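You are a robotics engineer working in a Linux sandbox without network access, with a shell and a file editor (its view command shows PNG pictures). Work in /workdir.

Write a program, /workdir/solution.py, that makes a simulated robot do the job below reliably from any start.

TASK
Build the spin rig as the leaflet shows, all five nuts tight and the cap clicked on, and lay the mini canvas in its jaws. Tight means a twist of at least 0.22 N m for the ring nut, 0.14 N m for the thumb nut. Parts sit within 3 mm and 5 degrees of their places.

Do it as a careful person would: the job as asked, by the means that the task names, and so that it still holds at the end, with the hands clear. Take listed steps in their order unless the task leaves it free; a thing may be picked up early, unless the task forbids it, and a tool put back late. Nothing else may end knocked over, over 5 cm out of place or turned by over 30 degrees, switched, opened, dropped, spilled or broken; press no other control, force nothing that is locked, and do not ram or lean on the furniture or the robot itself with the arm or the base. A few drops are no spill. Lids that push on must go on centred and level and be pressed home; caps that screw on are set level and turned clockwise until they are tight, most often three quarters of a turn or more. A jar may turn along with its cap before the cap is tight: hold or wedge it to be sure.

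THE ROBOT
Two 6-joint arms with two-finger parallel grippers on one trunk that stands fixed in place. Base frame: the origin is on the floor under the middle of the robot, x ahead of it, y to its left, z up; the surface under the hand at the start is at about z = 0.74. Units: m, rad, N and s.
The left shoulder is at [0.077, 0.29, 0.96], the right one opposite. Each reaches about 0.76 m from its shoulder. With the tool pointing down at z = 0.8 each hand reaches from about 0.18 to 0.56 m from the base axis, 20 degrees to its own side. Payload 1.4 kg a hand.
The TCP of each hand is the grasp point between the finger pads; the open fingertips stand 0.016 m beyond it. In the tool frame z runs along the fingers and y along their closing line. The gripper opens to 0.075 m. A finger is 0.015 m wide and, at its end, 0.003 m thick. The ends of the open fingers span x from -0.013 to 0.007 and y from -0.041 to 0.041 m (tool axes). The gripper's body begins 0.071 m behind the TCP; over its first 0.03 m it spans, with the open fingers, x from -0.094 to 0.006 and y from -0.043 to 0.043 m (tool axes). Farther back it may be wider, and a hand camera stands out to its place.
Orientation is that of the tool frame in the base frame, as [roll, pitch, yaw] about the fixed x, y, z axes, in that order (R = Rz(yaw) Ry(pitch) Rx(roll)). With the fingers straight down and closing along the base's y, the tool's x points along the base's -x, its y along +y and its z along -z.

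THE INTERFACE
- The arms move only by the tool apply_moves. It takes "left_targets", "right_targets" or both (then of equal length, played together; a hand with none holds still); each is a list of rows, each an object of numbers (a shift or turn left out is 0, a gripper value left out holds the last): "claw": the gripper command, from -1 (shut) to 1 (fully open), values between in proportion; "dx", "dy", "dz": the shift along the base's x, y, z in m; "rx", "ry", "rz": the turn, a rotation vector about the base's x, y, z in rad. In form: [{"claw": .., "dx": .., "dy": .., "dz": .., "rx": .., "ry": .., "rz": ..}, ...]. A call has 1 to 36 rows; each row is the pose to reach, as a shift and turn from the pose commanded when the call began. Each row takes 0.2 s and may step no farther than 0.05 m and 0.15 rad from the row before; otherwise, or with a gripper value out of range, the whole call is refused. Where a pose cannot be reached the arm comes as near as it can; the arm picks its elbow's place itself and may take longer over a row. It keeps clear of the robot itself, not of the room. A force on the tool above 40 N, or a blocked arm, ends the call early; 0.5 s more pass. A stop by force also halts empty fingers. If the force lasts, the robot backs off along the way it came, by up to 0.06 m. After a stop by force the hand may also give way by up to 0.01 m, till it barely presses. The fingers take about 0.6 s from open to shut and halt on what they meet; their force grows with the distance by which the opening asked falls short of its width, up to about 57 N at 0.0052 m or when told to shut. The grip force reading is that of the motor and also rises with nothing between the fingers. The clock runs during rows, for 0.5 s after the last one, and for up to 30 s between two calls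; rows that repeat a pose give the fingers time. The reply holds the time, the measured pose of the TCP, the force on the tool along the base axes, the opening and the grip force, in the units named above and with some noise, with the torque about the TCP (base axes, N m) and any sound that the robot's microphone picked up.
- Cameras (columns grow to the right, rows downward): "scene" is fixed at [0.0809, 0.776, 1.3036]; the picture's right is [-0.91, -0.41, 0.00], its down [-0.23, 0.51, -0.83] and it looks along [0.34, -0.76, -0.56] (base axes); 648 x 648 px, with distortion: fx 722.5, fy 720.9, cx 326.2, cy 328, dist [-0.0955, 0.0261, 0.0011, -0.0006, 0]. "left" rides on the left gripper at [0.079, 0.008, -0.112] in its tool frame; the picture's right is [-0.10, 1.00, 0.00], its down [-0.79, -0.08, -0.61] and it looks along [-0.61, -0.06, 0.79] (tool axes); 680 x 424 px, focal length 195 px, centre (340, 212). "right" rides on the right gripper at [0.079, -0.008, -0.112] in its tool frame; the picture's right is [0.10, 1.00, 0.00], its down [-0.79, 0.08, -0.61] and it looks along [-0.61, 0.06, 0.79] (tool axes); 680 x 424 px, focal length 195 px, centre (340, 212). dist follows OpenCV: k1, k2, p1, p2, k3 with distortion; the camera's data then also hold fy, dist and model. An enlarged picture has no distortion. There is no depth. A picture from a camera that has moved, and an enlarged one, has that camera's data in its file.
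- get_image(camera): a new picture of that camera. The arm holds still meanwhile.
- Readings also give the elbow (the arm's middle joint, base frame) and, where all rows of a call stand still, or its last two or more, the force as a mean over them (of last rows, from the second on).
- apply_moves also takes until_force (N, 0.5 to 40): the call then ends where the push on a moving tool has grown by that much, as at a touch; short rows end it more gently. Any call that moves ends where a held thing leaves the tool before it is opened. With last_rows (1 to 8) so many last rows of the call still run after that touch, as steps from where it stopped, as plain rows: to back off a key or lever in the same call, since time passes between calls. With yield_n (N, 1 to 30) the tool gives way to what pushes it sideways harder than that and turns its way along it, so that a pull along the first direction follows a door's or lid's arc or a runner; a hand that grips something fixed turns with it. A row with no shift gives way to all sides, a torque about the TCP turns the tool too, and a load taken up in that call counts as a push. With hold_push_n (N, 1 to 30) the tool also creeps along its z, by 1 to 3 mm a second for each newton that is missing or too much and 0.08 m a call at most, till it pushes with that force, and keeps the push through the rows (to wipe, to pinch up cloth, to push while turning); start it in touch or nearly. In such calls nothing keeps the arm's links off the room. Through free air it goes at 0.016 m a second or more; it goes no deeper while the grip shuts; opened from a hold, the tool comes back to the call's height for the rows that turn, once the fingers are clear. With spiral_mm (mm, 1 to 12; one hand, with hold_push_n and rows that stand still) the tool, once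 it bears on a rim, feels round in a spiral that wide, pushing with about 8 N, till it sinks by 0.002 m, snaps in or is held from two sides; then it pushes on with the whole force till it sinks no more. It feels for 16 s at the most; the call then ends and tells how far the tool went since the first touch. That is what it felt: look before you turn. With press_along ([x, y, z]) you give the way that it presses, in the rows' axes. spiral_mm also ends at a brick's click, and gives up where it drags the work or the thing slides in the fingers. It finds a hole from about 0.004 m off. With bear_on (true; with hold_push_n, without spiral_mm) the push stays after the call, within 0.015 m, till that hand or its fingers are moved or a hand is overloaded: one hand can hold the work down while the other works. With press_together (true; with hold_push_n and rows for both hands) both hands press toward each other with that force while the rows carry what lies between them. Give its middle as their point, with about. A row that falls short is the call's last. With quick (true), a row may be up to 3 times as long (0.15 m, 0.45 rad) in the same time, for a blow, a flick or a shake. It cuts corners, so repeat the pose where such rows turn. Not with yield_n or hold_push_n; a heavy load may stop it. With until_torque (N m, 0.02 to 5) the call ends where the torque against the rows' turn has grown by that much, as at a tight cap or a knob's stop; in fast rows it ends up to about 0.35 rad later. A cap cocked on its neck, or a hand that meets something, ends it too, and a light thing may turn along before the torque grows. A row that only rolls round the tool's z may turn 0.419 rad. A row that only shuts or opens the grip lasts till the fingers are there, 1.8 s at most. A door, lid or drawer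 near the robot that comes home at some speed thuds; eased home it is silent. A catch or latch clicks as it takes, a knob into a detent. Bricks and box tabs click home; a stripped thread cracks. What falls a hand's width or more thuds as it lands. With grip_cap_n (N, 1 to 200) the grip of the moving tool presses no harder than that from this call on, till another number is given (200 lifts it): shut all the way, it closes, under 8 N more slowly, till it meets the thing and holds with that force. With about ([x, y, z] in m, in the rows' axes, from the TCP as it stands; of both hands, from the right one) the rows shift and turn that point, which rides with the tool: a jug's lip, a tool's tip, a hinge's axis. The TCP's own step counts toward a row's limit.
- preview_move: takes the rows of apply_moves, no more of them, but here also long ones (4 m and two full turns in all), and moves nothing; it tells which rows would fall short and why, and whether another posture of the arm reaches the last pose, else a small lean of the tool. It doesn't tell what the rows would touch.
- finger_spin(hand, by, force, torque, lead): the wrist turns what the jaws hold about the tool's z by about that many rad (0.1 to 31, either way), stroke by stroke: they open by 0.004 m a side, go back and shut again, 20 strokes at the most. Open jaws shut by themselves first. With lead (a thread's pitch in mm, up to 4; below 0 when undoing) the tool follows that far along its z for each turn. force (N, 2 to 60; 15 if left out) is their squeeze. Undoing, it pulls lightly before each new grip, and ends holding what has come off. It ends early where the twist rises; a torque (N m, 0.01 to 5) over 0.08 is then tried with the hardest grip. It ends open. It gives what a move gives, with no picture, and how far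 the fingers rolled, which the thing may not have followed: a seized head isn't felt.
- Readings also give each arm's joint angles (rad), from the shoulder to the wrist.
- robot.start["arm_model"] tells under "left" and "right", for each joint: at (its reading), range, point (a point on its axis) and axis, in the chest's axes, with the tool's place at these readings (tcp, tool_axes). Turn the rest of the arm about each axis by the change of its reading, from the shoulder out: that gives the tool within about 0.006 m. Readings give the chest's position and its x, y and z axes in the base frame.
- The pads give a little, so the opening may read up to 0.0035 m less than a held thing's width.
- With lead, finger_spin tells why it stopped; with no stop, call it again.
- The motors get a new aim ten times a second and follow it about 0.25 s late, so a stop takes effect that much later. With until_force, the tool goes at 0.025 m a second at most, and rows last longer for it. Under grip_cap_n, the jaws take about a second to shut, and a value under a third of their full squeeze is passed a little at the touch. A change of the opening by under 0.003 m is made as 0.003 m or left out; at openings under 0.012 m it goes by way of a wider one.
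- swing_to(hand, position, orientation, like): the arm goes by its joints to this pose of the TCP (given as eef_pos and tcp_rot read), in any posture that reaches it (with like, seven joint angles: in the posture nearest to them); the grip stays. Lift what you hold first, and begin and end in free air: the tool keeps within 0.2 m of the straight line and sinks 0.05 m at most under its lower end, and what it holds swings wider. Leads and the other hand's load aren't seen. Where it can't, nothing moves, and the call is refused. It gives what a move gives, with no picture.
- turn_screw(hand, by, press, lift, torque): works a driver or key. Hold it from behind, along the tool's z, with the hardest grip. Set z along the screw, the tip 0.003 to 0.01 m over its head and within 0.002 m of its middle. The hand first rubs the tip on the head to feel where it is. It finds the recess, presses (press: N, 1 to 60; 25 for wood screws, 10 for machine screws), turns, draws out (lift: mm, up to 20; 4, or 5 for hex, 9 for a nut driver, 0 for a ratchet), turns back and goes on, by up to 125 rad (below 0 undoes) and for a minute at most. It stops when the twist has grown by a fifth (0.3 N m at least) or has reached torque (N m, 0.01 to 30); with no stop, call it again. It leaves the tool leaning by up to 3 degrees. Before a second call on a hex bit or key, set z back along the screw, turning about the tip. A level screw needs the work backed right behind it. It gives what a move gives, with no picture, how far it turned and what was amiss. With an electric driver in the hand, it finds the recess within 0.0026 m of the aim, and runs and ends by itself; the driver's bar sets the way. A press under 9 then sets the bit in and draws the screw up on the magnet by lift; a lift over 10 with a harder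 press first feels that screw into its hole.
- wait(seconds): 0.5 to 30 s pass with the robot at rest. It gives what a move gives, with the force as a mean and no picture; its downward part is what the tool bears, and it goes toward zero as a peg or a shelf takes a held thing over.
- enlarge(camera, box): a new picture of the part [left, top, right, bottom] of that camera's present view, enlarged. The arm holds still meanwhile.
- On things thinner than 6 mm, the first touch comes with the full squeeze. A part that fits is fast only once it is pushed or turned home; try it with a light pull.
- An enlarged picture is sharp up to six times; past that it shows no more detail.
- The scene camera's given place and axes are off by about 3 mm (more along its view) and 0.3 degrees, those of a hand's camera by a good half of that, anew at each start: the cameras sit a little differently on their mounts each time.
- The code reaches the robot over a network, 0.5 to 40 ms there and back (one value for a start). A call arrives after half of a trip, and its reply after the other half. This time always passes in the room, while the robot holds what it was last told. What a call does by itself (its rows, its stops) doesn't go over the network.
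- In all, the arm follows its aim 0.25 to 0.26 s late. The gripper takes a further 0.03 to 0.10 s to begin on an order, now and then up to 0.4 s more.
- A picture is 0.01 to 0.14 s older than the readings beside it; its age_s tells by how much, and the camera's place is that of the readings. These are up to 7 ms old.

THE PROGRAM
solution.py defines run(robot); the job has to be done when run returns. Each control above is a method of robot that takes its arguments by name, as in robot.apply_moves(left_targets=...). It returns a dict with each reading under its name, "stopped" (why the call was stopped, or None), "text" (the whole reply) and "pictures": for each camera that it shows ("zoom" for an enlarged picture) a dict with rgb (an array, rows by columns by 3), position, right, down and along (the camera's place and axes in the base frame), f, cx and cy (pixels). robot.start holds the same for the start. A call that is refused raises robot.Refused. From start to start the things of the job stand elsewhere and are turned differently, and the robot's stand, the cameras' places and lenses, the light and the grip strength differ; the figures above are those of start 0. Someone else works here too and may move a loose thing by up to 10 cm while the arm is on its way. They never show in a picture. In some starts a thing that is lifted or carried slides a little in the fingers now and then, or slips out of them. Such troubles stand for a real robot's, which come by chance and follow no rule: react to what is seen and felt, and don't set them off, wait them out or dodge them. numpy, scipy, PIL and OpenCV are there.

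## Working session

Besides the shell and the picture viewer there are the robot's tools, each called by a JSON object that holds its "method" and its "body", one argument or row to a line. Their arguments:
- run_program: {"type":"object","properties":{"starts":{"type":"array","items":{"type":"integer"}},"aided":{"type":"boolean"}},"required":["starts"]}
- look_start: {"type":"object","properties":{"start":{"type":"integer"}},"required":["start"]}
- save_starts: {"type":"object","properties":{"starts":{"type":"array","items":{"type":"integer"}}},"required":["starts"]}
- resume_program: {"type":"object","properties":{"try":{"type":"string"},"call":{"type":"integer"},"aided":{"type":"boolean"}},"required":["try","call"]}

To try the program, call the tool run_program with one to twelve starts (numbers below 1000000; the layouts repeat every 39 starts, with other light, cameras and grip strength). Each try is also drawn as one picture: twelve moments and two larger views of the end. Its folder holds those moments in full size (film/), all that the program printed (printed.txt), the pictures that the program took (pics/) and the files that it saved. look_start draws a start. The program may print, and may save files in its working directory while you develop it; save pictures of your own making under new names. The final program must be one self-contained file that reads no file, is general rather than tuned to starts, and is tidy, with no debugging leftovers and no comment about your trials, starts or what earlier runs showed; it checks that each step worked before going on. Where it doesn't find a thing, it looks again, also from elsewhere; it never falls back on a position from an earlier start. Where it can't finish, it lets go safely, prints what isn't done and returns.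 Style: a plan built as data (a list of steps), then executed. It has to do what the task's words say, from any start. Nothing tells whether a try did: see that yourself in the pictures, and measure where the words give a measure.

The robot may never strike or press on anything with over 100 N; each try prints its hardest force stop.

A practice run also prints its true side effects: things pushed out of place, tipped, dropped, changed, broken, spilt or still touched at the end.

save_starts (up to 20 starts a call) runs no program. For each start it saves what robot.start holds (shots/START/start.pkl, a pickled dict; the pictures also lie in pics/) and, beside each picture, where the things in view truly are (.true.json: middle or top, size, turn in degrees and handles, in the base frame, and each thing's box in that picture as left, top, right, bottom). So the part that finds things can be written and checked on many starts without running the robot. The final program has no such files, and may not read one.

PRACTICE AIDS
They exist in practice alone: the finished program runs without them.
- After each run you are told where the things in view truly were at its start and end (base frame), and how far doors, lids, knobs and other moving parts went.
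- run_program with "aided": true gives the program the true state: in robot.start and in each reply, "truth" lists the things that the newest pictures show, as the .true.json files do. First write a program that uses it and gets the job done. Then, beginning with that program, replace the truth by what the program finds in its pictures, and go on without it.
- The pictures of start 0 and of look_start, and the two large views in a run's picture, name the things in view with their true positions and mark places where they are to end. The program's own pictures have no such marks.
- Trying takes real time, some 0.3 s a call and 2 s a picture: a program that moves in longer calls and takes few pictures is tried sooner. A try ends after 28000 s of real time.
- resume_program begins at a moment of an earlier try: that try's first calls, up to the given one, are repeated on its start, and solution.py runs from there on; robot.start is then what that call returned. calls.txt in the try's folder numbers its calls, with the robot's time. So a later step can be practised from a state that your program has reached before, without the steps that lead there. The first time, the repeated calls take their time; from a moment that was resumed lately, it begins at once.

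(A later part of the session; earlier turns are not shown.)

```bash
cd /workdir && wc -l src/*.py dev/*.py
```

```text
    94 src/a_head.py
   130 src/b_shape.py
   180 src/c_view.py
    86 src/d_robot.py
    69 src/e_belief.py
   207 src/f_arm.py
    92 src/g_parts.py
   108 src/h_world.py
   213 src/i_find.py
   145 src/j_move.py
   123 src/k_look.py
   105 src/l_grasp.py
   125 src/m_handle.py
    96 src/n_mount.py
    85 src/o_rotor.py
   130 src/p_fetch.py
    35 src/z_plan.py
    28 dev/an2.py
    17 dev/an3.py
     4 dev/an4.py
    47 dev/armerr.py
    28 dev/armfit.py
    28 dev/base0.py
   130 dev/c_view_old.py
    11 dev/chk.py
    12 dev/col.py
    62 dev/det.py
    10 dev/det2.py
    14 dev/det3.py
    13 dev/draw.py
    30 dev/fing.py
    22 dev/fing2.py
    62 dev/hooks.py
    13 dev/lagfit.py
    26 dev/lay.py
     9 dev/lib.py
    88 dev/measure.py
     5 dev/ov.py
    38 dev/play.py
    21 dev/pv.py
    30 dev/t_fine.py
     8 dev/t_go.py
    22 dev/t_kp.py
    15 dev/t_sp.py
    16 dev/t_sw.py
    24 dev/t_thread.py
  2856 total
```

```bash
cd /workdir && cat src/a_head.py src/b_shape.py src/c_view.py
```

```text
"""Builds the spin rig of the leaflet with two arms and lays the mini canvas in its jaws."""
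import itertools
from collections import namedtuple
from contextlib import contextmanager
from functools import cached_property, lru_cache

import cv2
import numpy as np
from scipy.linalg import block_diag
from scipy.spatial import ConvexHull
from scipy.spatial.transform import Rotation

MM = 1e-3
DEG = np.pi / 180
TABLE_Z = 0.74
UP = np.array([0.0, 0.0, 1.0])


class Trouble(Exception):
    """Something did not work; the step may be tried again."""


# ---------------------------------------------------------------- rigid motions

def turn(vector):
    return cv2.Rodrigues(np.asarray(vector, float))[0]


def turn_vector(matrix):
    return Rotation.from_matrix(matrix).as_rotvec()


def pose(position=(0, 0, 0), rotation=None):
    out = np.eye(4)
    out[:3, 3] = position
    if rotation is not None:
        out[:3, :3] = rotation
    return out


def upright(x, y, z=TABLE_Z, yaw=0.0):
    return pose((x, y, z), turn((0, 0, yaw)))


def inverse(frame):
    return pose(-frame[:3, :3].T @ frame[:3, 3], frame[:3, :3].T)


def carry(frame, points):
    return np.asarray(points, float) @ frame[:3, :3].T + frame[:3, 3]


def nudged(frame, step):
    """The frame shifted by step[:3] and turned about its own origin by step[3:], in its parent's axes."""
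    return pose(frame[:3, 3] + step[:3], turn(step[3:6]) @ frame[:3, :3])


def shifted(frame, shift):
    return pose(frame[:3, 3] + shift, frame[:3, :3])


def gap(goal, frame):
    """The step that nudges frame onto goal."""
    return np.r_[goal[:3, 3] - frame[:3, 3], turn_vector(goal[:3, :3] @ frame[:3, :3].T)]


def length(vector):
    return float(np.linalg.norm(vector))


def unit(vector):
    return np.asarray(vector, float) / max(length(vector), 1e-12)


def wrap(angle, period=2 * np.pi):
    return (angle + period / 2) % period - period / 2


def yaw_of(frame):
    return float(np.arctan2(frame[1, 0] - frame[0, 1], frame[0, 0] + frame[1, 1]))


def angle_between(a, b):
    return float(np.arctan2(length(np.cross(a, b)), np.dot(a, b)))


def aligning(a, b):
    """The smallest rotation that takes direction a to direction b."""
    return turn(unit(np.cross(a, b)) * angle_between(a, b))


def doubts(sideways, height, tilt, yaw):
    """Standard deviations of a pose, given in mm and degrees."""
    return np.array([sideways * MM, sideways * MM, height * MM, tilt * DEG, tilt * DEG, yaw * DEG])
# ---------------------------------------------------------------- shapes

class Shape:
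    """A rigid thing as convex solids, which hide and collide, and the edges it shows. Sizes are given in mm."""

    def __init__(self):
        self.drums, self.hulls, self.corners = [], [], []
        self.circles, self.lines, self.sides = [], [], []

    def circle(self, radius, z, x=0.0, y=0.0):
        self.circles.append(np.array([x, y, z, radius]) * MM)
        return self

    def drum(self, radius, z0, z1, x=0.0, y=0.0, rims='both', sides=True):
        drum = np.array([x, y, radius, z0, z1]) * MM
        self.drums.append(drum)
        if sides:
            self.sides.append(drum)
        for z in {'both': (z0, z1), 'top': (z1,), 'foot': (z0,), 'none': ()}[rims]:
            self.circle(radius, z, x, y)
        return self

    def line(self, a, b):
        self.lines.append(np.array([a, b], float) * MM)
        return self

    def hull(self, corners):
        corners = np.array(corners, float) * MM
        self.hulls.append(np.unique(np.round(ConvexHull(corners).equations, 7), axis=0))
        self.corners.append(corners)
        return self

    def prism(self, outline, y0, y1):
        """A convex outline of (x, z) corners drawn out along y."""
        for (xa, za), (xb, zb) in zip(outline, outline[1:] + outline[:1]):
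            self.line((xa, y0, za), (xa, y1, za))
            for y in (y0, y1):
                self.line((xa, y, za), (xb, y, zb))
        return self.hull([(x, y, z) for x, z in outline for y in (y0, y1)])

    def block(self, x0, x1, y0, y1, z0, z1):
        """A box whose edges are not looked for."""
        return self.hull(list(itertools.product((x0, x1), (y0, y1), (z0, z1))))

    def box(self, x0, x1, y0, y1, z0, z1):
        return self.prism([(x0, z0), (x1, z0), (x1, z1), (x0, z1)], y0, y1)

    def edges(self, eye, spacing):
        """Points on all edges that an eye at this place may see, with their directions."""
        points, ways = [], []
        for x, y, z, radius in self.circles:
            count = int(np.clip(2 * np.pi * radius / spacing, 10, 120))
            a = (np.arange(count) + 0.5) * 2 * np.pi / count
            points.append(np.c_[x + radius * np.cos(a), y + radius * np.sin(a), np.full(count, z)])
            ways.append(np.c_[-np.sin(a), np.cos(a), np.zeros(count)])
        lines = list(self.lines)
        for x, y, radius, z0, z1 in self.sides:
            away = np.hypot(eye[0] - x, eye[1] - y)
            if away > radius * 1.05:
                for side in (-1, 1):
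                    a = np.arctan2(eye[1] - y, eye[0] - x) + side * np.arccos(radius / away)
                    lines.append(np.array([[x + radius * np.cos(a), y + radius * np.sin(a), z] for z in (z0, z1)]))
        for a, b in lines:
            count = int(np.clip(length(b - a) / spacing, 1, 50))
            points.append(a + np.outer((np.arange(count) + 0.5) / count, b - a))
            ways.append(np.tile(unit(b - a), (count, 1)))
        return np.vstack(points), np.vstack(ways)

    def hides(self, eye, points, margin):
        """Which points lie behind the solids, grown by margin, as seen from eye."""
        rays = points - eye
        rays[np.abs(rays) < 1e-9] = 1e-9
        hidden = np.zeros(len(points), bool)
        for x, y, radius, z0, z1 in self.drums:
            ex, ey = eye[0] - x, eye[1] - y
            a = rays[:, 0] ** 2 + rays[:, 1] ** 2
            b = ex * rays[:, 0] + ey * rays[:, 1]
            root = b * b - a * (ex * ex + ey * ey - (radius + margin) ** 2)
            half = np.sqrt(np.maximum(root, 0))
            ta, tb = (z0 - margin - eye[2]) / rays[:, 2], (z1 + margin - eye[2]) / rays[:, 2]
            enter = np.maximum(np.maximum((-b - half) / a, np.minimum(ta, tb)), 0)
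            leave = np.minimum(np.minimum((-b + half) / a, np.maximum(ta, tb)), 1)
            hidden |= (root > 0) & (enter < leave)
        for planes in self.hulls:
            speed = rays @ planes[:, :3].T
            speed[np.abs(speed) < 1e-12] = 1e-12
            t = (margin - planes[:, 3] - planes[:, :3] @ eye) / speed
            enter = np.maximum(np.where(speed < 0, t, 0).max(axis=1), 0)
            leave = np.minimum(np.where(speed > 0, t, 1).min(axis=1), 1)
            hidden |= enter < leave
        return hidden

    def distance(self, points):
        """How far points lie outside the solids, at the least."""
        out = np.full(len(points), np.inf)
        for x, y, radius, z0, z1 in self.drums:
            across = np.hypot(points[:, 0] - x, points[:, 1] - y) - radius
            along = np.maximum(z0 - points[:, 2], points[:, 2] - z1)
            outside = np.hypot(np.maximum(across, 0), np.maximum(along, 0))
            out = np.minimum(out, outside + np.minimum(np.maximum(across, along), 0))
        for planes in self.hulls:
            out = np.minimum(out, (points @ planes[:, :3].T + planes[:, 3]).max(axis=1))
        return out

    @lru_cache(None)
    def skin(self, spacing):
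        """Points all over the solids, about this far apart."""
        points = []
        for x, y, radius, z0, z1 in self.drums:
            heights = np.linspace(z0, z1, int((z1 - z0) / spacing) + 2)
            rings = [(radius, z) for z in heights] + [(r, z) for r in np.arange(0, radius, spacing) for z in (z0, z1)]
            for r, z in rings:
                a = np.linspace(0, 2 * np.pi, max(int(2 * np.pi * r / spacing), 8), endpoint=False)
                points.append(np.c_[x + r * np.cos(a), y + r * np.sin(a), np.full(len(a), z)])
        for corners in self.corners:
            points.insert(0, corners)
            for triangle in corners[ConvexHull(corners).simplices]:
                n = int(np.ptp(triangle, axis=0).max() / spacing) + 1
                points.append(np.array([(i, j, n - i - j) for i in range(n + 1) for j in range(n + 1 - i)]) @ triangle / n)
        points = np.vstack(points)
        _, first = np.unique(np.round(points / (0.6 * spacing)), axis=0, return_index=True)
        return np.vstack(self.corners + [points[first]])

    @cached_property
    def ball(self):
        """Middle and radius of a ball round the shape."""
        points = np.vstack(self.corners + [[(x + r * np.cos(a), y + r * np.sin(a), z) for a in np.arange(8) * np.pi / 4
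                                            for z in (z0, z1)] for x, y, r, z0, z1 in self.drums])
        middle = (points.min(axis=0) + points.max(axis=0)) / 2
        return middle, np.linalg.norm(points - middle, axis=1).max()
# ---------------------------------------------------------------- pictures and edge fitting

class View:
    """A picture with its pinhole camera."""

    def __init__(self, rgb, focal, centre):
        self.rgb, self.focal, self.centre = np.ascontiguousarray(rgb[:, :, :3]), float(focal), np.array(centre, float)
        self.height, self.width = self.rgb.shape[:2]
        self.tone = cv2.GaussianBlur(np.sqrt(self.rgb.astype(np.float32) + 12) * 16, (0, 0), 0.7)

    @classmethod
    def of(cls, picture):
        return cls(picture['rgb'], picture['f'], (picture['cx'] - 0.5, picture['cy'] - 0.5))

    @cached_property
    def halved(self):
        even = self.rgb[:self.height // 2 * 2, :self.width // 2 * 2]
        return View(cv2.resize(even, None, fx=0.5, fy=0.5, interpolation=cv2.INTER_AREA), self.focal / 2,
                    (self.centre - 0.5) / 2)

    def level(self, halvings):
        return self.halved.level(halvings - 1) if halvings > 0 else self

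    def project(self, points):
        return points[..., :2] / np.maximum(points[..., 2:], 1e-3) * self.focal + self.centre

    def rays(self, pixels):
        flat = (np.asarray(pixels, float) - self.centre) / self.focal
        return np.concatenate([flat, np.ones(flat.shape[:-1] + (1,))], axis=-1)

    def holds(self, pixels, border=2):
        return ((pixels[..., 0] > border) & (pixels[..., 0] < self.width - 1 - border)
                & (pixels[..., 1] > border) & (pixels[..., 1] < self.height - 1 - border))

    def steps_across(self, pixels, normals, reach):
        """How sharply the colour changes along each normal, at whole pixels from -reach to reach."""
        offsets = np.arange(-reach - 1, reach + 2)
        tangents = normals[:, ::-1] * (1, -1)
        line = pixels[:, None] + offsets[None, :, None] * normals[:, None]
        profile = sum(sample(self.tone, line + k * tangents[:, None]) for k in (-1.5, 0, 1.5)) / 3
        return np.linalg.norm(profile[:, 2:] - profile[:, :-2], axis=2) / 2


def sample(image, pixels):
    return cv2.remap(image, pixels.astype(np.float32), None, cv2.INTER_LINEAR, borderMode=cv2.BORDER_REPLICATE)


Term = namedtuple('Term', 'view shape frame blockers')
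Term.__doc__ = 'A shape at a pose before the camera of a view; blockers are (shape, pose, margin) of what may hide it.'
Fit = namedtuple('Fit', 'steps information pull support counts')
EDGE_FLOOR = 2.0


def may_cover(a, frame_a, b, frame_b):
    """Whether two shapes before a camera may cover one another."""
    def cone(shape, frame):
        middle = carry(frame, shape.ball[0])
        return unit(middle), np.arcsin(shape.ball[1] / length(middle)) if length(middle) > shape.ball[1] else np.pi
    (way_a, half_a), (way_b, half_b) = cone(a, frame_a), cone(b, frame_b)
    return way_a @ way_b > np.cos(min(half_a + half_b, np.pi)) - 1e-9


def unhidden(seen, blockers):
    """Which points before the camera no blocker hides."""
    keep = np.ones(len(seen), bool)
    for shape, frame, margin in blockers:
        back = inverse(frame)
        keep &= ~shape.hides(back[:3, 3], carry(back, seen), margin)
    return keep


def visible_edges(term, spacing=5.0):
    """The edge points of a term that are in sight: their places before the camera, pixels and normals."""
    view, shape, frame, blockers = term
    eye = inverse(frame)[:3, 3]
    points, ways = shape.edges(eye, spacing * max(frame[2, 3], 0.05) / view.focal)
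    seen, ways = carry(frame, points), ways @ frame[:3, :3].T
    pixels = view.project(seen)
    along = view.project(seen + ways * 0.1 * MM) - pixels
    size = np.linalg.norm(along, axis=1)
    keep = (seen[:, 2] > 0.03) & view.holds(pixels, 3) & (size * seen[:, 2] > 0.025 * MM * view.focal)
    keep[keep] = unhidden(seen[keep], [(shape, frame, -0.15 * MM)] + blockers)
    return seen[keep], pixels[keep], (along[keep] / size[keep, None])[:, ::-1] * (1, -1)


def edge_slopes(view, seen, normals, origin):
    """How far edge points move across their edges, in pixels, when their shape is nudged."""
    across = normals * view.focal / seen[:, 2:]
    by_shift = np.c_[across, -(across * seen[:, :2]).sum(axis=1) / seen[:, 2]]
    return np.c_[by_shift, np.cross(seen - origin, by_shift)]


def nearest_edges(view, pixels, normals, reach):
    """For each point the offset of the likeliest edge along its normal, and a weight for it."""
    steps = view.steps_across(pixels, normals, reach + 1)
    middle = steps[:, 1:-1]
    peak = (middle >= steps[:, :-2]) & (middle > steps[:, 2:]) & (middle > EDGE_FLOOR)
    offsets = np.arange(-reach, reach + 1)
    merit = peak * middle / (middle + 12) * np.exp(-0.5 * (offsets / (0.7 * reach)) ** 2)
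    best = merit.argmax(axis=1)
    rows = np.arange(len(best))
    before, at, after = steps[rows, best], steps[rows, best + 1], steps[rows, best + 2]
    fine = 0.5 * (before - after) / np.minimum(before - 2 * at + after, -1e-6)
    return offsets[best] + np.clip(fine, -0.5, 0.5), (merit[rows, best] > 0) * at / (at + 6)


def fit_edges(terms, cov, rounds, start=None):
    """Nudges the terms till they lie on the edges in their pictures.

    cov tells how far, and how much together, they are expected to be off. rounds lists how often the picture
    is halved and how many of its pixels far an edge is sought.
    """
    count = len(terms)
    steps = np.zeros((count, 6)) if start is None else np.array(start, float).reshape(count, 6)
    information, pull = np.zeros((count, 6, 6)), np.zeros((count, 6))
    support, counts = np.zeros(count), np.zeros(count, int)
    for halvings, reach in rounds:
        frames, found = [nudged(term.frame, step) for term, step in zip(terms, steps)], []
        for i, term in enumerate(terms):
            view = term.view.level(halvings)
            others = [(other.shape, frames[j], -0.15 * MM) for j, other in enumerate(terms) if j != i
                      and other.view is term.view and may_cover(term.shape, frames[i], other.shape, frames[j])]
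            seen, pixels, normals = visible_edges(Term(view, term.shape, frames[i], term.blockers + others),
                                                  3.0 if halvings else 4.0)
            counts[i], support[i], information[i], pull[i] = len(seen), 0, 0, 0
            if len(seen):
                offsets, weights = nearest_edges(view, pixels, normals, reach)
                support[i] = np.mean((weights > 0.3) * (np.abs(offsets) < 1.3))
                slopes = edge_slopes(view, seen, normals, frames[i][:3, 3])
                found.append((i, slopes, offsets + slopes @ steps[i], weights * min(1.0, np.sqrt(40 / len(seen)))))
        for scale in np.array([1.0, 0.6, 0.4, 0.3]) * max(reach, 3):
            for i, slopes, goal, weights in found:
                trusted = slopes.T * weights / (1 + ((goal - slopes @ steps[i]) / scale) ** 2) ** 2
                information[i], pull[i] = trusted @ slopes, trusted @ goal
            steps = np.linalg.solve(np.eye(6 * count) + cov @ block_diag(*information), cov @ pull.ravel()).reshape(-1, 6)
    return Fit(steps, information, pull, support, counts)


def search_edges(term, cov, rng, draws=700):
    """Draws nudges of one term as cov expects them and narrows down on the one that meets the most edges."""
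    best, spread = np.zeros(6), 1.3
    values, vectors = np.linalg.eigh(cov)
    root, place = vectors * np.sqrt(np.maximum(values, 0)), np.zeros(6)
    for _ in range(4):
        frame = nudged(term.frame, best)
        seen, pixels, normals = visible_edges(term._replace(frame=frame))
        if len(seen) < 8:
            break
        stride = len(seen) // 120 + 1
        seen, normals = seen[::stride], normals[::stride]
        wander = spread * np.sqrt(np.mean(np.sum((edge_slopes(term.view, seen, normals, frame[:3, 3]) @ root) ** 2, axis=1)))
        if wander < 1.0:
            break
        halvings = int(np.clip(np.log2(max(wander, 1) / 3), 0, np.log2(max(np.ptp(pixels, axis=0).max() / 24, 1))))
        view = term.view.level(min(halvings, 3))
        places = place + np.vstack([np.zeros(6), spread * rng.standard_normal((draws, 6))])
        moves = places @ root.T - best
        turned = np.einsum('kij,nj->kni', Rotation.from_rotvec(moves[:, 3:]).as_matrix(), seen - frame[:3, 3])
        spots = view.project(turned + frame[:3, 3] + moves[:, None, :3])
        contrast = np.linalg.norm(sample(view.tone, spots + normals) - sample(view.tone, spots - normals), axis=2)
        merit = np.mean(contrast / (contrast + 20), axis=1) - 0.002 * np.sum(places[:, values > 1e-9] ** 2, axis=1)
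        place = places[merit.argmax()]
        best, spread = root @ place, spread * 0.45
    return best


def search_all(terms, cov, stride, rng, draws):
    """Searches for one body after the other, each narrowing down the next. stride terms in a row show the same body."""
    start, counts = np.zeros(len(cov)), np.reshape([len(visible_edges(term)[0]) for term in terms], (-1, stride))
    for body in np.argsort(-counts.max(axis=1)):
        index = body * stride + counts[body].argmax()
        own, frames = slice(6 * index, 6 * index + 6), [nudged(term.frame, step) for term, step in zip(terms, start.reshape(-1, 6))]
        others = [(terms[i].shape, frames[i], 0.0) for i in range(0, len(terms), stride) if i != body * stride
                  and may_cover(terms[i].shape, frames[i], terms[index].shape, frames[index])]
        term = terms[index]._replace(frame=frames[index], blockers=terms[index].blockers + others)
        if counts[body].max() >= 12:
            gain = cov[:, own] @ np.linalg.inv(cov[own, own] + np.diag(doubts(0.02, 0.02, 0.02, 0.02) ** 2))
            start = start + gain @ search_edges(term, cov[own, own], rng, draws)
            cov = cov - 0.93 * gain @ cov[own]
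    return start
```

```bash
cd /workdir && cat src/d_robot.py src/e_belief.py src/f_arm.py
```

```text
# ---------------------------------------------------------------- the robot's build

SHOULDERS = {'left': np.array([0.06, 0.3, 0.96]), 'right': np.array([0.06, -0.3, 0.96])}
SHOULDER_OUT, UPPER_ARM, FOREARM, WRIST, ELBOW_BEND = 0.02, 0.264, 0.25224, 0.074, 0.24013
TOOL_POINT = np.array([0.044, 0.0, 0.1663])
JOINT_LOW = np.array([-2.4, -1.536, 0.42, -1.536, -1.536, -2.059])
JOINT_HIGH = np.array([2.4, 2.059, 3.054, 1.536, 1.536, 2.059])
JOINT_AXES = (2, 1, 1, 1, 0, 2)
LINK_LOADS = ((1, 12.0, UPPER_ARM / 2), (2, 10.0, FOREARM / 2), (3, 6.0, 0.04), (5, 10.0, 0.06))
FULL_OPENING = 0.075
FINGER_END = 0.016


def link_frames(side, joints):
    """The frames of the six links and of the tool, for one posture or many."""
    joints = np.asarray(joints, float)
    angles = joints + (0, 0, -ELBOW_BEND, ELBOW_BEND, 0, 0)
    places = (SHOULDERS[side], (SHOULDER_OUT, 0, 0), (0, 0, UPPER_ARM), (0, 0, FOREARM), (0, 0, WRIST), (0, 0, 0))
    frame, frames = np.eye(4), []
    for i, (axis, place) in enumerate(zip(JOINT_AXES, places)):
        step = np.tile(pose(place), joints.shape[:-1] + (1, 1))
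        a, b = (axis + 1) % 3, (axis + 2) % 3
        step[..., a, a] = step[..., b, b] = np.cos(angles[..., i])
        step[..., b, a] = np.sin(angles[..., i])
        step[..., a, b] = -step[..., b, a]
        frame = frame @ step
        frames.append(frame)
    return np.stack(frames + [frame @ pose(TOOL_POINT)], axis=-3)


def tool_frame(side, joints):
    return link_frames(side, joints)[..., 6, :, :]


def solve_joints(side, tool):
    """The joint angles for one tool pose or many; the elbow's is out of range where the arm is too short."""
    wrist = tool[..., :3, 3] - tool[..., :3, :3] @ TOOL_POINT - SHOULDERS[side]
    swing = np.arctan2(wrist[..., 1], wrist[..., 0])
    cos, sin = np.cos(swing)[..., None], np.sin(swing)[..., None]
    outward, sideways = cos * tool[..., 0, :3] + sin * tool[..., 1, :3], cos * tool[..., 1, :3] - sin * tool[..., 0, :3]
    pitch = np.arctan2(outward[..., 2], tool[..., 2, 2]) % (2 * np.pi)
    out = np.hypot(wrist[..., 0], wrist[..., 1]) - SHOULDER_OUT - WRIST * np.sin(pitch)
    up = wrist[..., 2] - WRIST * np.cos(pitch)
    bend = np.arccos(np.clip((out ** 2 + up ** 2 - UPPER_ARM ** 2 - FOREARM ** 2) / (2 * UPPER_ARM * FOREARM), -1, 1))
    shoulder = np.arctan2(out, up) - np.arctan2(FOREARM * np.sin(bend), UPPER_ARM + FOREARM * np.cos(bend))
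    return np.stack([swing, shoulder, bend + ELBOW_BEND, pitch - shoulder - bend - ELBOW_BEND,
                     -np.arcsin(np.clip(sideways[..., 2], -1, 1)), np.arctan2(sideways[..., 0], sideways[..., 1])], axis=-1)


def gravity_torques(frames):
    """Roughly what each joint bears, in N m."""
    torques = np.zeros(frames.shape[:-3] + (6,))
    for link, weight, along in LINK_LOADS:
        middle = frames[..., link, :3, 3] + along * frames[..., link, :3, 2]
        for joint in range(1, link + 1):
            moment = np.cross(middle - frames[..., joint, :3, 3], -weight * UP)
            torques[..., joint] += np.sum(moment * frames[..., joint, :3, JOINT_AXES[joint]], axis=-1)
    return torques


def hand_pose(position, heading, tilt=0.0):
    """The tool with its camera looking toward heading, and its fingers leaning that way by tilt from straight down."""
    return pose(position, turn((0, 0, heading)) @ turn((0, np.pi - tilt, 0)))


def finger_shape(sign):
    """One finger in tool axes, its pad at y = 0."""
    levels = ((16, -5, 5.5, 3), (-11, -25, 6.5, 8.5), (-55, -60, 7.5, 27))
    shape = Shape()
    for pair in zip(levels, levels[1:]):
        shape.hull([(x, sign * y, z) for z, x0, x1, thick in pair for x in (x0, x1) for y in (0, thick)])
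    for a, b in (((-4.8, 0, 16), (-34.8, 0, -24)), ((5.5, 0, 15.6), (-4.8, 0, 16)),
                 ((5.5, 2.8, 15.9), (5.5, 7.9, -10.8)), ((5.5, 7.9, -10.8), (5.5, 13.3, -21.5))):
        shape.line(np.multiply(a, (1, sign, 1)), np.multiply(b, (1, sign, 1)))
    return shape


FINGERS = {sign: finger_shape(sign) for sign in (-1, 1)}
FINGER_ROOTS = {sign: Shape().block(-95, 8, 0, sign * 28, -71, -55) for sign in (-1, 1)}
PALM = Shape().block(-92, 2, -50, 50, -95, -58).drum(31, -200, -95, -44).block(-100, -70, -16, 16, -132, -95)
CAMERA_STALK = Shape().block(-15, 70, -14, 14, -133, -113).block(68, 106, -22, 22, -142, -103)
ARM_LINKS = {1: Shape().block(-38, 38, -42, 42, 20, 300),
             2: Shape().hull([(x, y, z) for z, x0 in ((-40, -95), (285, -38)) for x in (x0, 38) for y in (-42, 42)]),
             3: Shape().block(-82, 36, -36, 36, -35, 108)}
PLATFORM = Shape().block(-75, 167, -437, 437, 788, 855).drum(45, 855, 1500)
PEDESTALS = Shape().drum(68, 855, 1060, 60, 300).drum(68, 855, 1060, 60, -300)
# ---------------------------------------------------------------- what is known of where things are

def moved_about(slopes, origin, point):
    """Slopes of a rigid motion about origin, restated about point."""
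    return np.vstack([slopes[:3] + np.cross(slopes[3:].T, point - origin).T, slopes[3:]])


class Belief:
    """The joint uncertainty of all that is estimated: the errors of both arms and the poses of all bodies."""

    def __init__(self):
        self.cov = np.zeros((0, 0))
        self.members = []

    def enrol(self, member, sigma):
        member.slot = np.arange(len(self.cov), len(self.cov) + len(sigma))
        self.cov = block_diag(self.cov, np.diag(np.square(sigma)))
        self.members.append(member)

    def fade(self, slot, keep, sigma):
        """Keeps this share of what is known of some numbers and adds fresh doubt."""
        self.cov[slot] *= keep
        self.cov[:, slot] *= keep
        self.cov[slot, slot] += np.square(sigma)

    def slopes(self, camera, body):
        """How the body's pose before the camera depends on all estimated numbers."""
        point, back = body.frame()[:3, 3], camera.frame()[:3, :3].T
        slopes = body.slopes(point) - camera.slopes(point)
        return np.vstack([back @ slopes[:3], back @ slopes[3:]])

    def absorb(self, slopes, cov, information, pull):
        """Takes in a measurement of quantities with these slopes and this expected scatter."""
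        gain = np.linalg.solve((np.eye(len(cov)) + information @ cov).T, slopes @ self.cov).T
        change = gain @ pull
        self.cov -= gain @ information @ slopes @ self.cov
        self.cov = (self.cov + self.cov.T) / 2
        for member in self.members:
            member.correct(change[member.slot])


class Body:
    """Something with an uncertain pose on its parent: another body, an arm, or None for the room."""

    def __init__(self, belief, shape, parent, local, sigma):
        self.belief, self.shape, self.parent, self.local = belief, shape, parent, local
        belief.enrol(self, sigma)

    def frame(self):
        return self.local if self.parent is None else self.parent.frame() @ self.local

    def put(self, parent, frame, sigma):
        """Starts afresh from this pose in the room, riding on parent."""
        self.parent, self.local = parent, frame if parent is None else inverse(parent.frame()) @ frame
        self.belief.fade(self.slot, 0, sigma)

    def doubt(self, sigma):
        self.belief.fade(self.slot, 1, sigma)

    def slopes(self, point):
        if self.parent is None:
            slopes, axes = np.zeros((6, len(self.belief.cov))), np.eye(3)
        else:
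            slopes, axes = self.parent.slopes(point), self.parent.frame()[:3, :3]
        slopes[:, self.slot] += moved_about(block_diag(axes, axes), self.frame()[:3, 3], point)
        return slopes

    def correct(self, change):
        self.local = nudged(self.local, change)
# ---------------------------------------------------------------- one arm

OFFSET, SAG, PLAY, WOBBLE = (slice(6 * i, 6 * i + 6) for i in range(4))
FOOT_SHIFT, TOOL_SHIFT = slice(24, 27), slice(27, 30)
WOBBLE_SIGMA = np.array([1.5, 2.0, 2.0, 3.0, 3.0, 3.0]) * 1e-3
ARM_SIGMA = np.r_[0.015, 0.02, 0.025, 0.05, 0.05, 0.06, 0, 0.002, 0.004, 0.015, 0.015, 0, [0.0012] * 6,
                  WOBBLE_SIGMA, [2 * MM] * 3, [2 * MM] * 3]
HALF_PLAY = 0.002
LAG_TERMS = np.array([[0, 0, 5.8, 0], [-1.5, -0.3, 3.5, 2], [-2, 0, 5.5, 1.9], [0, -3, 10, 4], [0, -22, 6.7, 32], [0, 0, 10.5, 0]]) * 1e-3
LAG_SIGMA = np.array([[2, 0, 2, 0], [3, 0.4, 3, 0.4], [3, 0.7, 3, 0.6], [3, 8, 3, 8], [2, 10, 2, 10], [2, 0, 3, 0]]) * 1e-3
LAG_SCATTER = np.array([2.5, 4.5, 6.5, 5, 3, 3.5]) * 1e-3
STILL = 0.0012
STIFFNESS = np.array([80.0, 80.0, 80.0, 10.0, 10.0, 10.0])
ROW_SHIFT, ROW_TURN, MOST_ROWS = 0.047, 0.14, 36
ROW_KEYS = ('dx', 'dy', 'dz', 'rx', 'ry', 'rz')


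class Friction:
    """Learns how far each motor trails its aim, by the way it runs and the load it bears."""

    def __init__(self):
        self.terms, self.cov = LAG_TERMS.copy(), np.array([np.diag(sigma ** 2) for sigma in LAG_SIGMA])

    @staticmethod
    def causes(load, way):
        return np.stack(np.broadcast_arrays(1.0, load, way, way * np.abs(load)), axis=-1)

    def lag(self, load, way):
        return np.sum(self.causes(load, way) * self.terms, axis=-1)

    def learn(self, load, way, lag, moved):
        surprise = np.clip(lag - self.lag(load, way), -2.5 * LAG_SCATTER, 2.5 * LAG_SCATTER)
        for joint in np.flatnonzero(moved):
            causes, cov = self.causes(load, way)[joint], self.cov[joint] + np.diag([0.0005, 0, 0.0005, 0]) ** 2
            gain = cov @ causes / (causes @ cov @ causes + LAG_SCATTER[joint] ** 2)
            self.terms[joint] += gain * surprise[joint]
            self.cov[joint] = cov - np.outer(gain, causes @ cov)


class Arm:
    """Moves one arm, knows how its links stand against the readings, and makes up for friction and play."""

    def __init__(self, robot, side, belief):
        self.robot, self.side, self.belief = robot, side, belief
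        self.errors = np.zeros(len(ARM_SIGMA))
        self.errors[PLAY] = HALF_PLAY * np.array([1, 0.3, 0.3, 1, 1, 1])
        self.friction = Friction()
        self.last_way = np.zeros(6)
        self.motors = self.motors_in(robot.start)
        self.command, self.claw = None, 1.0
        self.grasp, self.held, self.grip_width = None, None, 0.0
        belief.enrol(self, ARM_SIGMA)
        self.fingers = {sign: Body(belief, FINGERS[sign], self, np.eye(4), np.zeros(6)) for sign in FINGERS}
        self.read(robot.start)
        picture = robot.start['pictures'][side]
        axes = Rotation.from_matrix(np.column_stack([picture['right'], picture['down'], picture['along']]))
        mount = inverse(tool_frame(side, self.motors)) @ pose(picture['position'], axes.as_matrix())
        self.camera = Body(belief, None, self, mount, doubts(2, 2, 0.2, 0.2))
        self.lens = View.of(picture)

    def motors_in(self, reply):
        rotation = Rotation.from_euler('xyz', reply[self.side + '_tcp_rot']).as_matrix()
        return solve_joints(self.side, pose(reply[self.side + '_eef_pos'], rotation))

    def read(self, reply):
        motors = self.motors_in(reply)
        travel = motors - self.motors
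        self.take_stance(motors, np.clip(self.last_way + travel * (np.abs(travel) > 0.0006) / HALF_PLAY, -1, 1),
                         reply[self.side + '_opening'])
        self.force, self.torque = np.array(reply[self.side + '_ft_force']), np.array(reply[self.side + '_torque'])

    def stance(self):
        return self.motors, self.last_way, self.opening

    def take_stance(self, motors, last_way, opening):
        """Notes where the motors stand; the farther they have gone, the less is known of the links' wobble."""
        keep = np.exp(-np.abs(motors - self.motors).max() / 0.8)
        self.errors[WOBBLE] *= keep
        self.belief.fade(self.slot[WOBBLE], keep, np.sqrt((1 - keep ** 2) * WOBBLE_SIGMA ** 2 + 0.0005 ** 2))
        self.motors, self.last_way, self.opening, self.known = motors, last_way, opening, None
        for sign, finger in self.fingers.items():
            finger.local = pose((0, sign * opening / 2, 0))

    def in_range(self, joints, margin=0.04):
        return np.clip(joints, JOINT_LOW + self.errors[OFFSET] + margin, JOINT_HIGH + self.errors[OFFSET] - margin)

    def load(self, joints):
        return gravity_torques(link_frames(self.side, joints))

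    def twist(self, joints):
        """How far the links stand from the motors' angles, play aside."""
        return self.errors[OFFSET] + self.errors[WOBBLE] + self.errors[SAG] * self.load(joints)

    def joints(self):
        if self.known is None:
            joints = self.motors + self.twist(self.motors) - self.errors[PLAY] * self.last_way
            self.known = joints, self.tool_at(joints)
        return self.known[0].copy()

    def frame(self):
        self.joints()
        return self.known[1]

    def tool_at(self, joints):
        return pose(self.errors[FOOT_SHIFT]) @ tool_frame(self.side, joints) @ pose(self.errors[TOOL_SHIFT])

    def joints_for(self, tool):
        return solve_joints(self.side, pose(-self.errors[FOOT_SHIFT]) @ tool @ pose(-self.errors[TOOL_SHIFT]))

    def leeway(self, joints):
        """How far the nearest motor is from the end of its range."""
        motors = joints - self.errors[OFFSET]
        return np.minimum(motors - JOINT_LOW, JOINT_HIGH - motors).min(axis=-1)

    def slopes(self, point):
        frames = link_frames(self.side, self.joints())
        axes = np.array([frames[i, :3, axis] for i, axis in enumerate(JOINT_AXES)])
        by_joint = np.vstack([np.cross(axes, point - frames[:6, :3, 3]).T, axes.T])
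        slopes = np.zeros((6, len(self.belief.cov)))
        slopes[:, self.slot] = np.hstack([by_joint, by_joint * gravity_torques(frames), -by_joint * self.last_way, by_joint,
                                          np.eye(6, 3), np.vstack([frames[6, :3, :3], np.zeros((3, 3))])])
        return slopes

    def correct(self, change):
        self.errors, self.known = self.errors + change, None

    def call(self, name, **arguments):
        """Any control of the robot that leaves this arm's commanded pose unknown."""
        self.command = None
        reply = getattr(self.robot, name)(**arguments)
        self.read(reply)
        return reply

    def anchor(self):
        """Makes the pose in which the arm stands its commanded pose."""
        aim = tool_frame(self.side, np.clip(self.motors + self.friction.lag(self.load(self.motors), 0), JOINT_LOW + 0.004, JOINT_HIGH - 0.004))
        self.call('swing_to', hand=self.side, position=aim[:3, 3].tolist(),
                  orientation=Rotation.from_matrix(aim[:3, :3]).as_euler('xyz').tolist())
        self.command = aim

    def send(self, aims, **options):
        """Commands these tool poses, one a row. Tells whether all rows ran."""
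        aims = list(aims)
        while aims:
            steps = [gap(aim, self.command) for aim in aims[:MOST_ROWS]]
            steps = list(itertools.takewhile(lambda step: length(step[3:]) < 2.9, steps))
            rows = [dict(zip(ROW_KEYS, step.tolist()), claw=self.claw) for step in steps]
            reply = self.call('apply_moves', **{self.side + '_targets': rows}, **options)
            if reply['stopped'] or 'out of reach' in reply['text']:
                return False
            self.command, aims = aims[len(rows) - 1], aims[len(rows):]
        return True

    def bend_for(self, force, point):
        """How far the motors must be aimed beyond their places to push with this force at a point."""
        frames = link_frames(self.side, self.joints())
        return np.array([np.cross(frames[i, :3, axis], point - frames[i, :3, 3]) @ force for i, axis in enumerate(JOINT_AXES)]) / STIFFNESS

    def follow(self, path, rest=2, free=True, bend=np.zeros(6), **options):
        """Takes the links through these joint angles, one a row. Tells whether all rows ran."""
        if self.command is None:
            self.anchor()
        at, way, before, places, ways = self.joints(), np.sign(bend) * (np.abs(bend) > STILL), self.motors, [], []
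        for joints in path:
            moving = np.abs(joints - at) > STILL
            way = np.where(moving, np.sign(joints - at), way)
            at = np.where(moving | (way * (joints - at) > 0), joints, at)
            places.append(at)
            ways.append(way)
        places, ways, aims = np.array(places), np.array(ways), [solve_joints(self.side, self.command)]
        motors = places - self.twist(places) + self.errors[PLAY] * np.where(ways == 0, self.last_way, ways)
        for aim in np.clip(motors + bend + self.friction.lag(self.load(places), ways), JOINT_LOW + 0.004, JOINT_HIGH - 0.004):
            aims += list(self.rows_between(aims[-1], aim))
        done = self.send(tool_frame(self.side, np.array(aims[1:] + aims[-1:] * rest)), **options)
        if done and len(path) > 3:
            self.last_way = np.where(np.abs(path[-1] - path[-4]) > 0.02, way, self.last_way)
            self.known = None
        if done and free and rest:
            self.friction.learn(self.load(at), way, aims[-1] - self.motors, way * (self.motors - before) > 0.004)
        return done

    def rows_between(self, start, end):
        """Joint angles from start to end in as few rows as the robot takes."""
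        for count in itertools.count(1):
            joints = np.linspace(start, end, count + 1)
            tools = tool_frame(self.side, joints)
            steps = [gap(b, a) for a, b in zip(tools, tools[1:])]
            if all(length(step[:3]) < ROW_SHIFT and length(step[3:]) < ROW_TURN for step in steps):
                return joints[1:]

    def open_to(self, opening):
        self.claw = float(np.clip(2 * opening / FULL_OPENING - 1, -1, 1))
        self.work_fingers()

    def shut(self, force):
        self.claw = -1.0
        self.work_fingers(grip_cap_n=force)
        self.grip_width = self.opening

    def work_fingers(self, **options):
        if self.command is None:
            self.anchor()
        self.send([self.command], **options)

    def picture(self, box=None):
        reply = self.robot.get_image(camera=self.side) if box is None else self.robot.enlarge(camera=self.side, box=box)
        return View.of(next(iter(reply['pictures'].values())))
```

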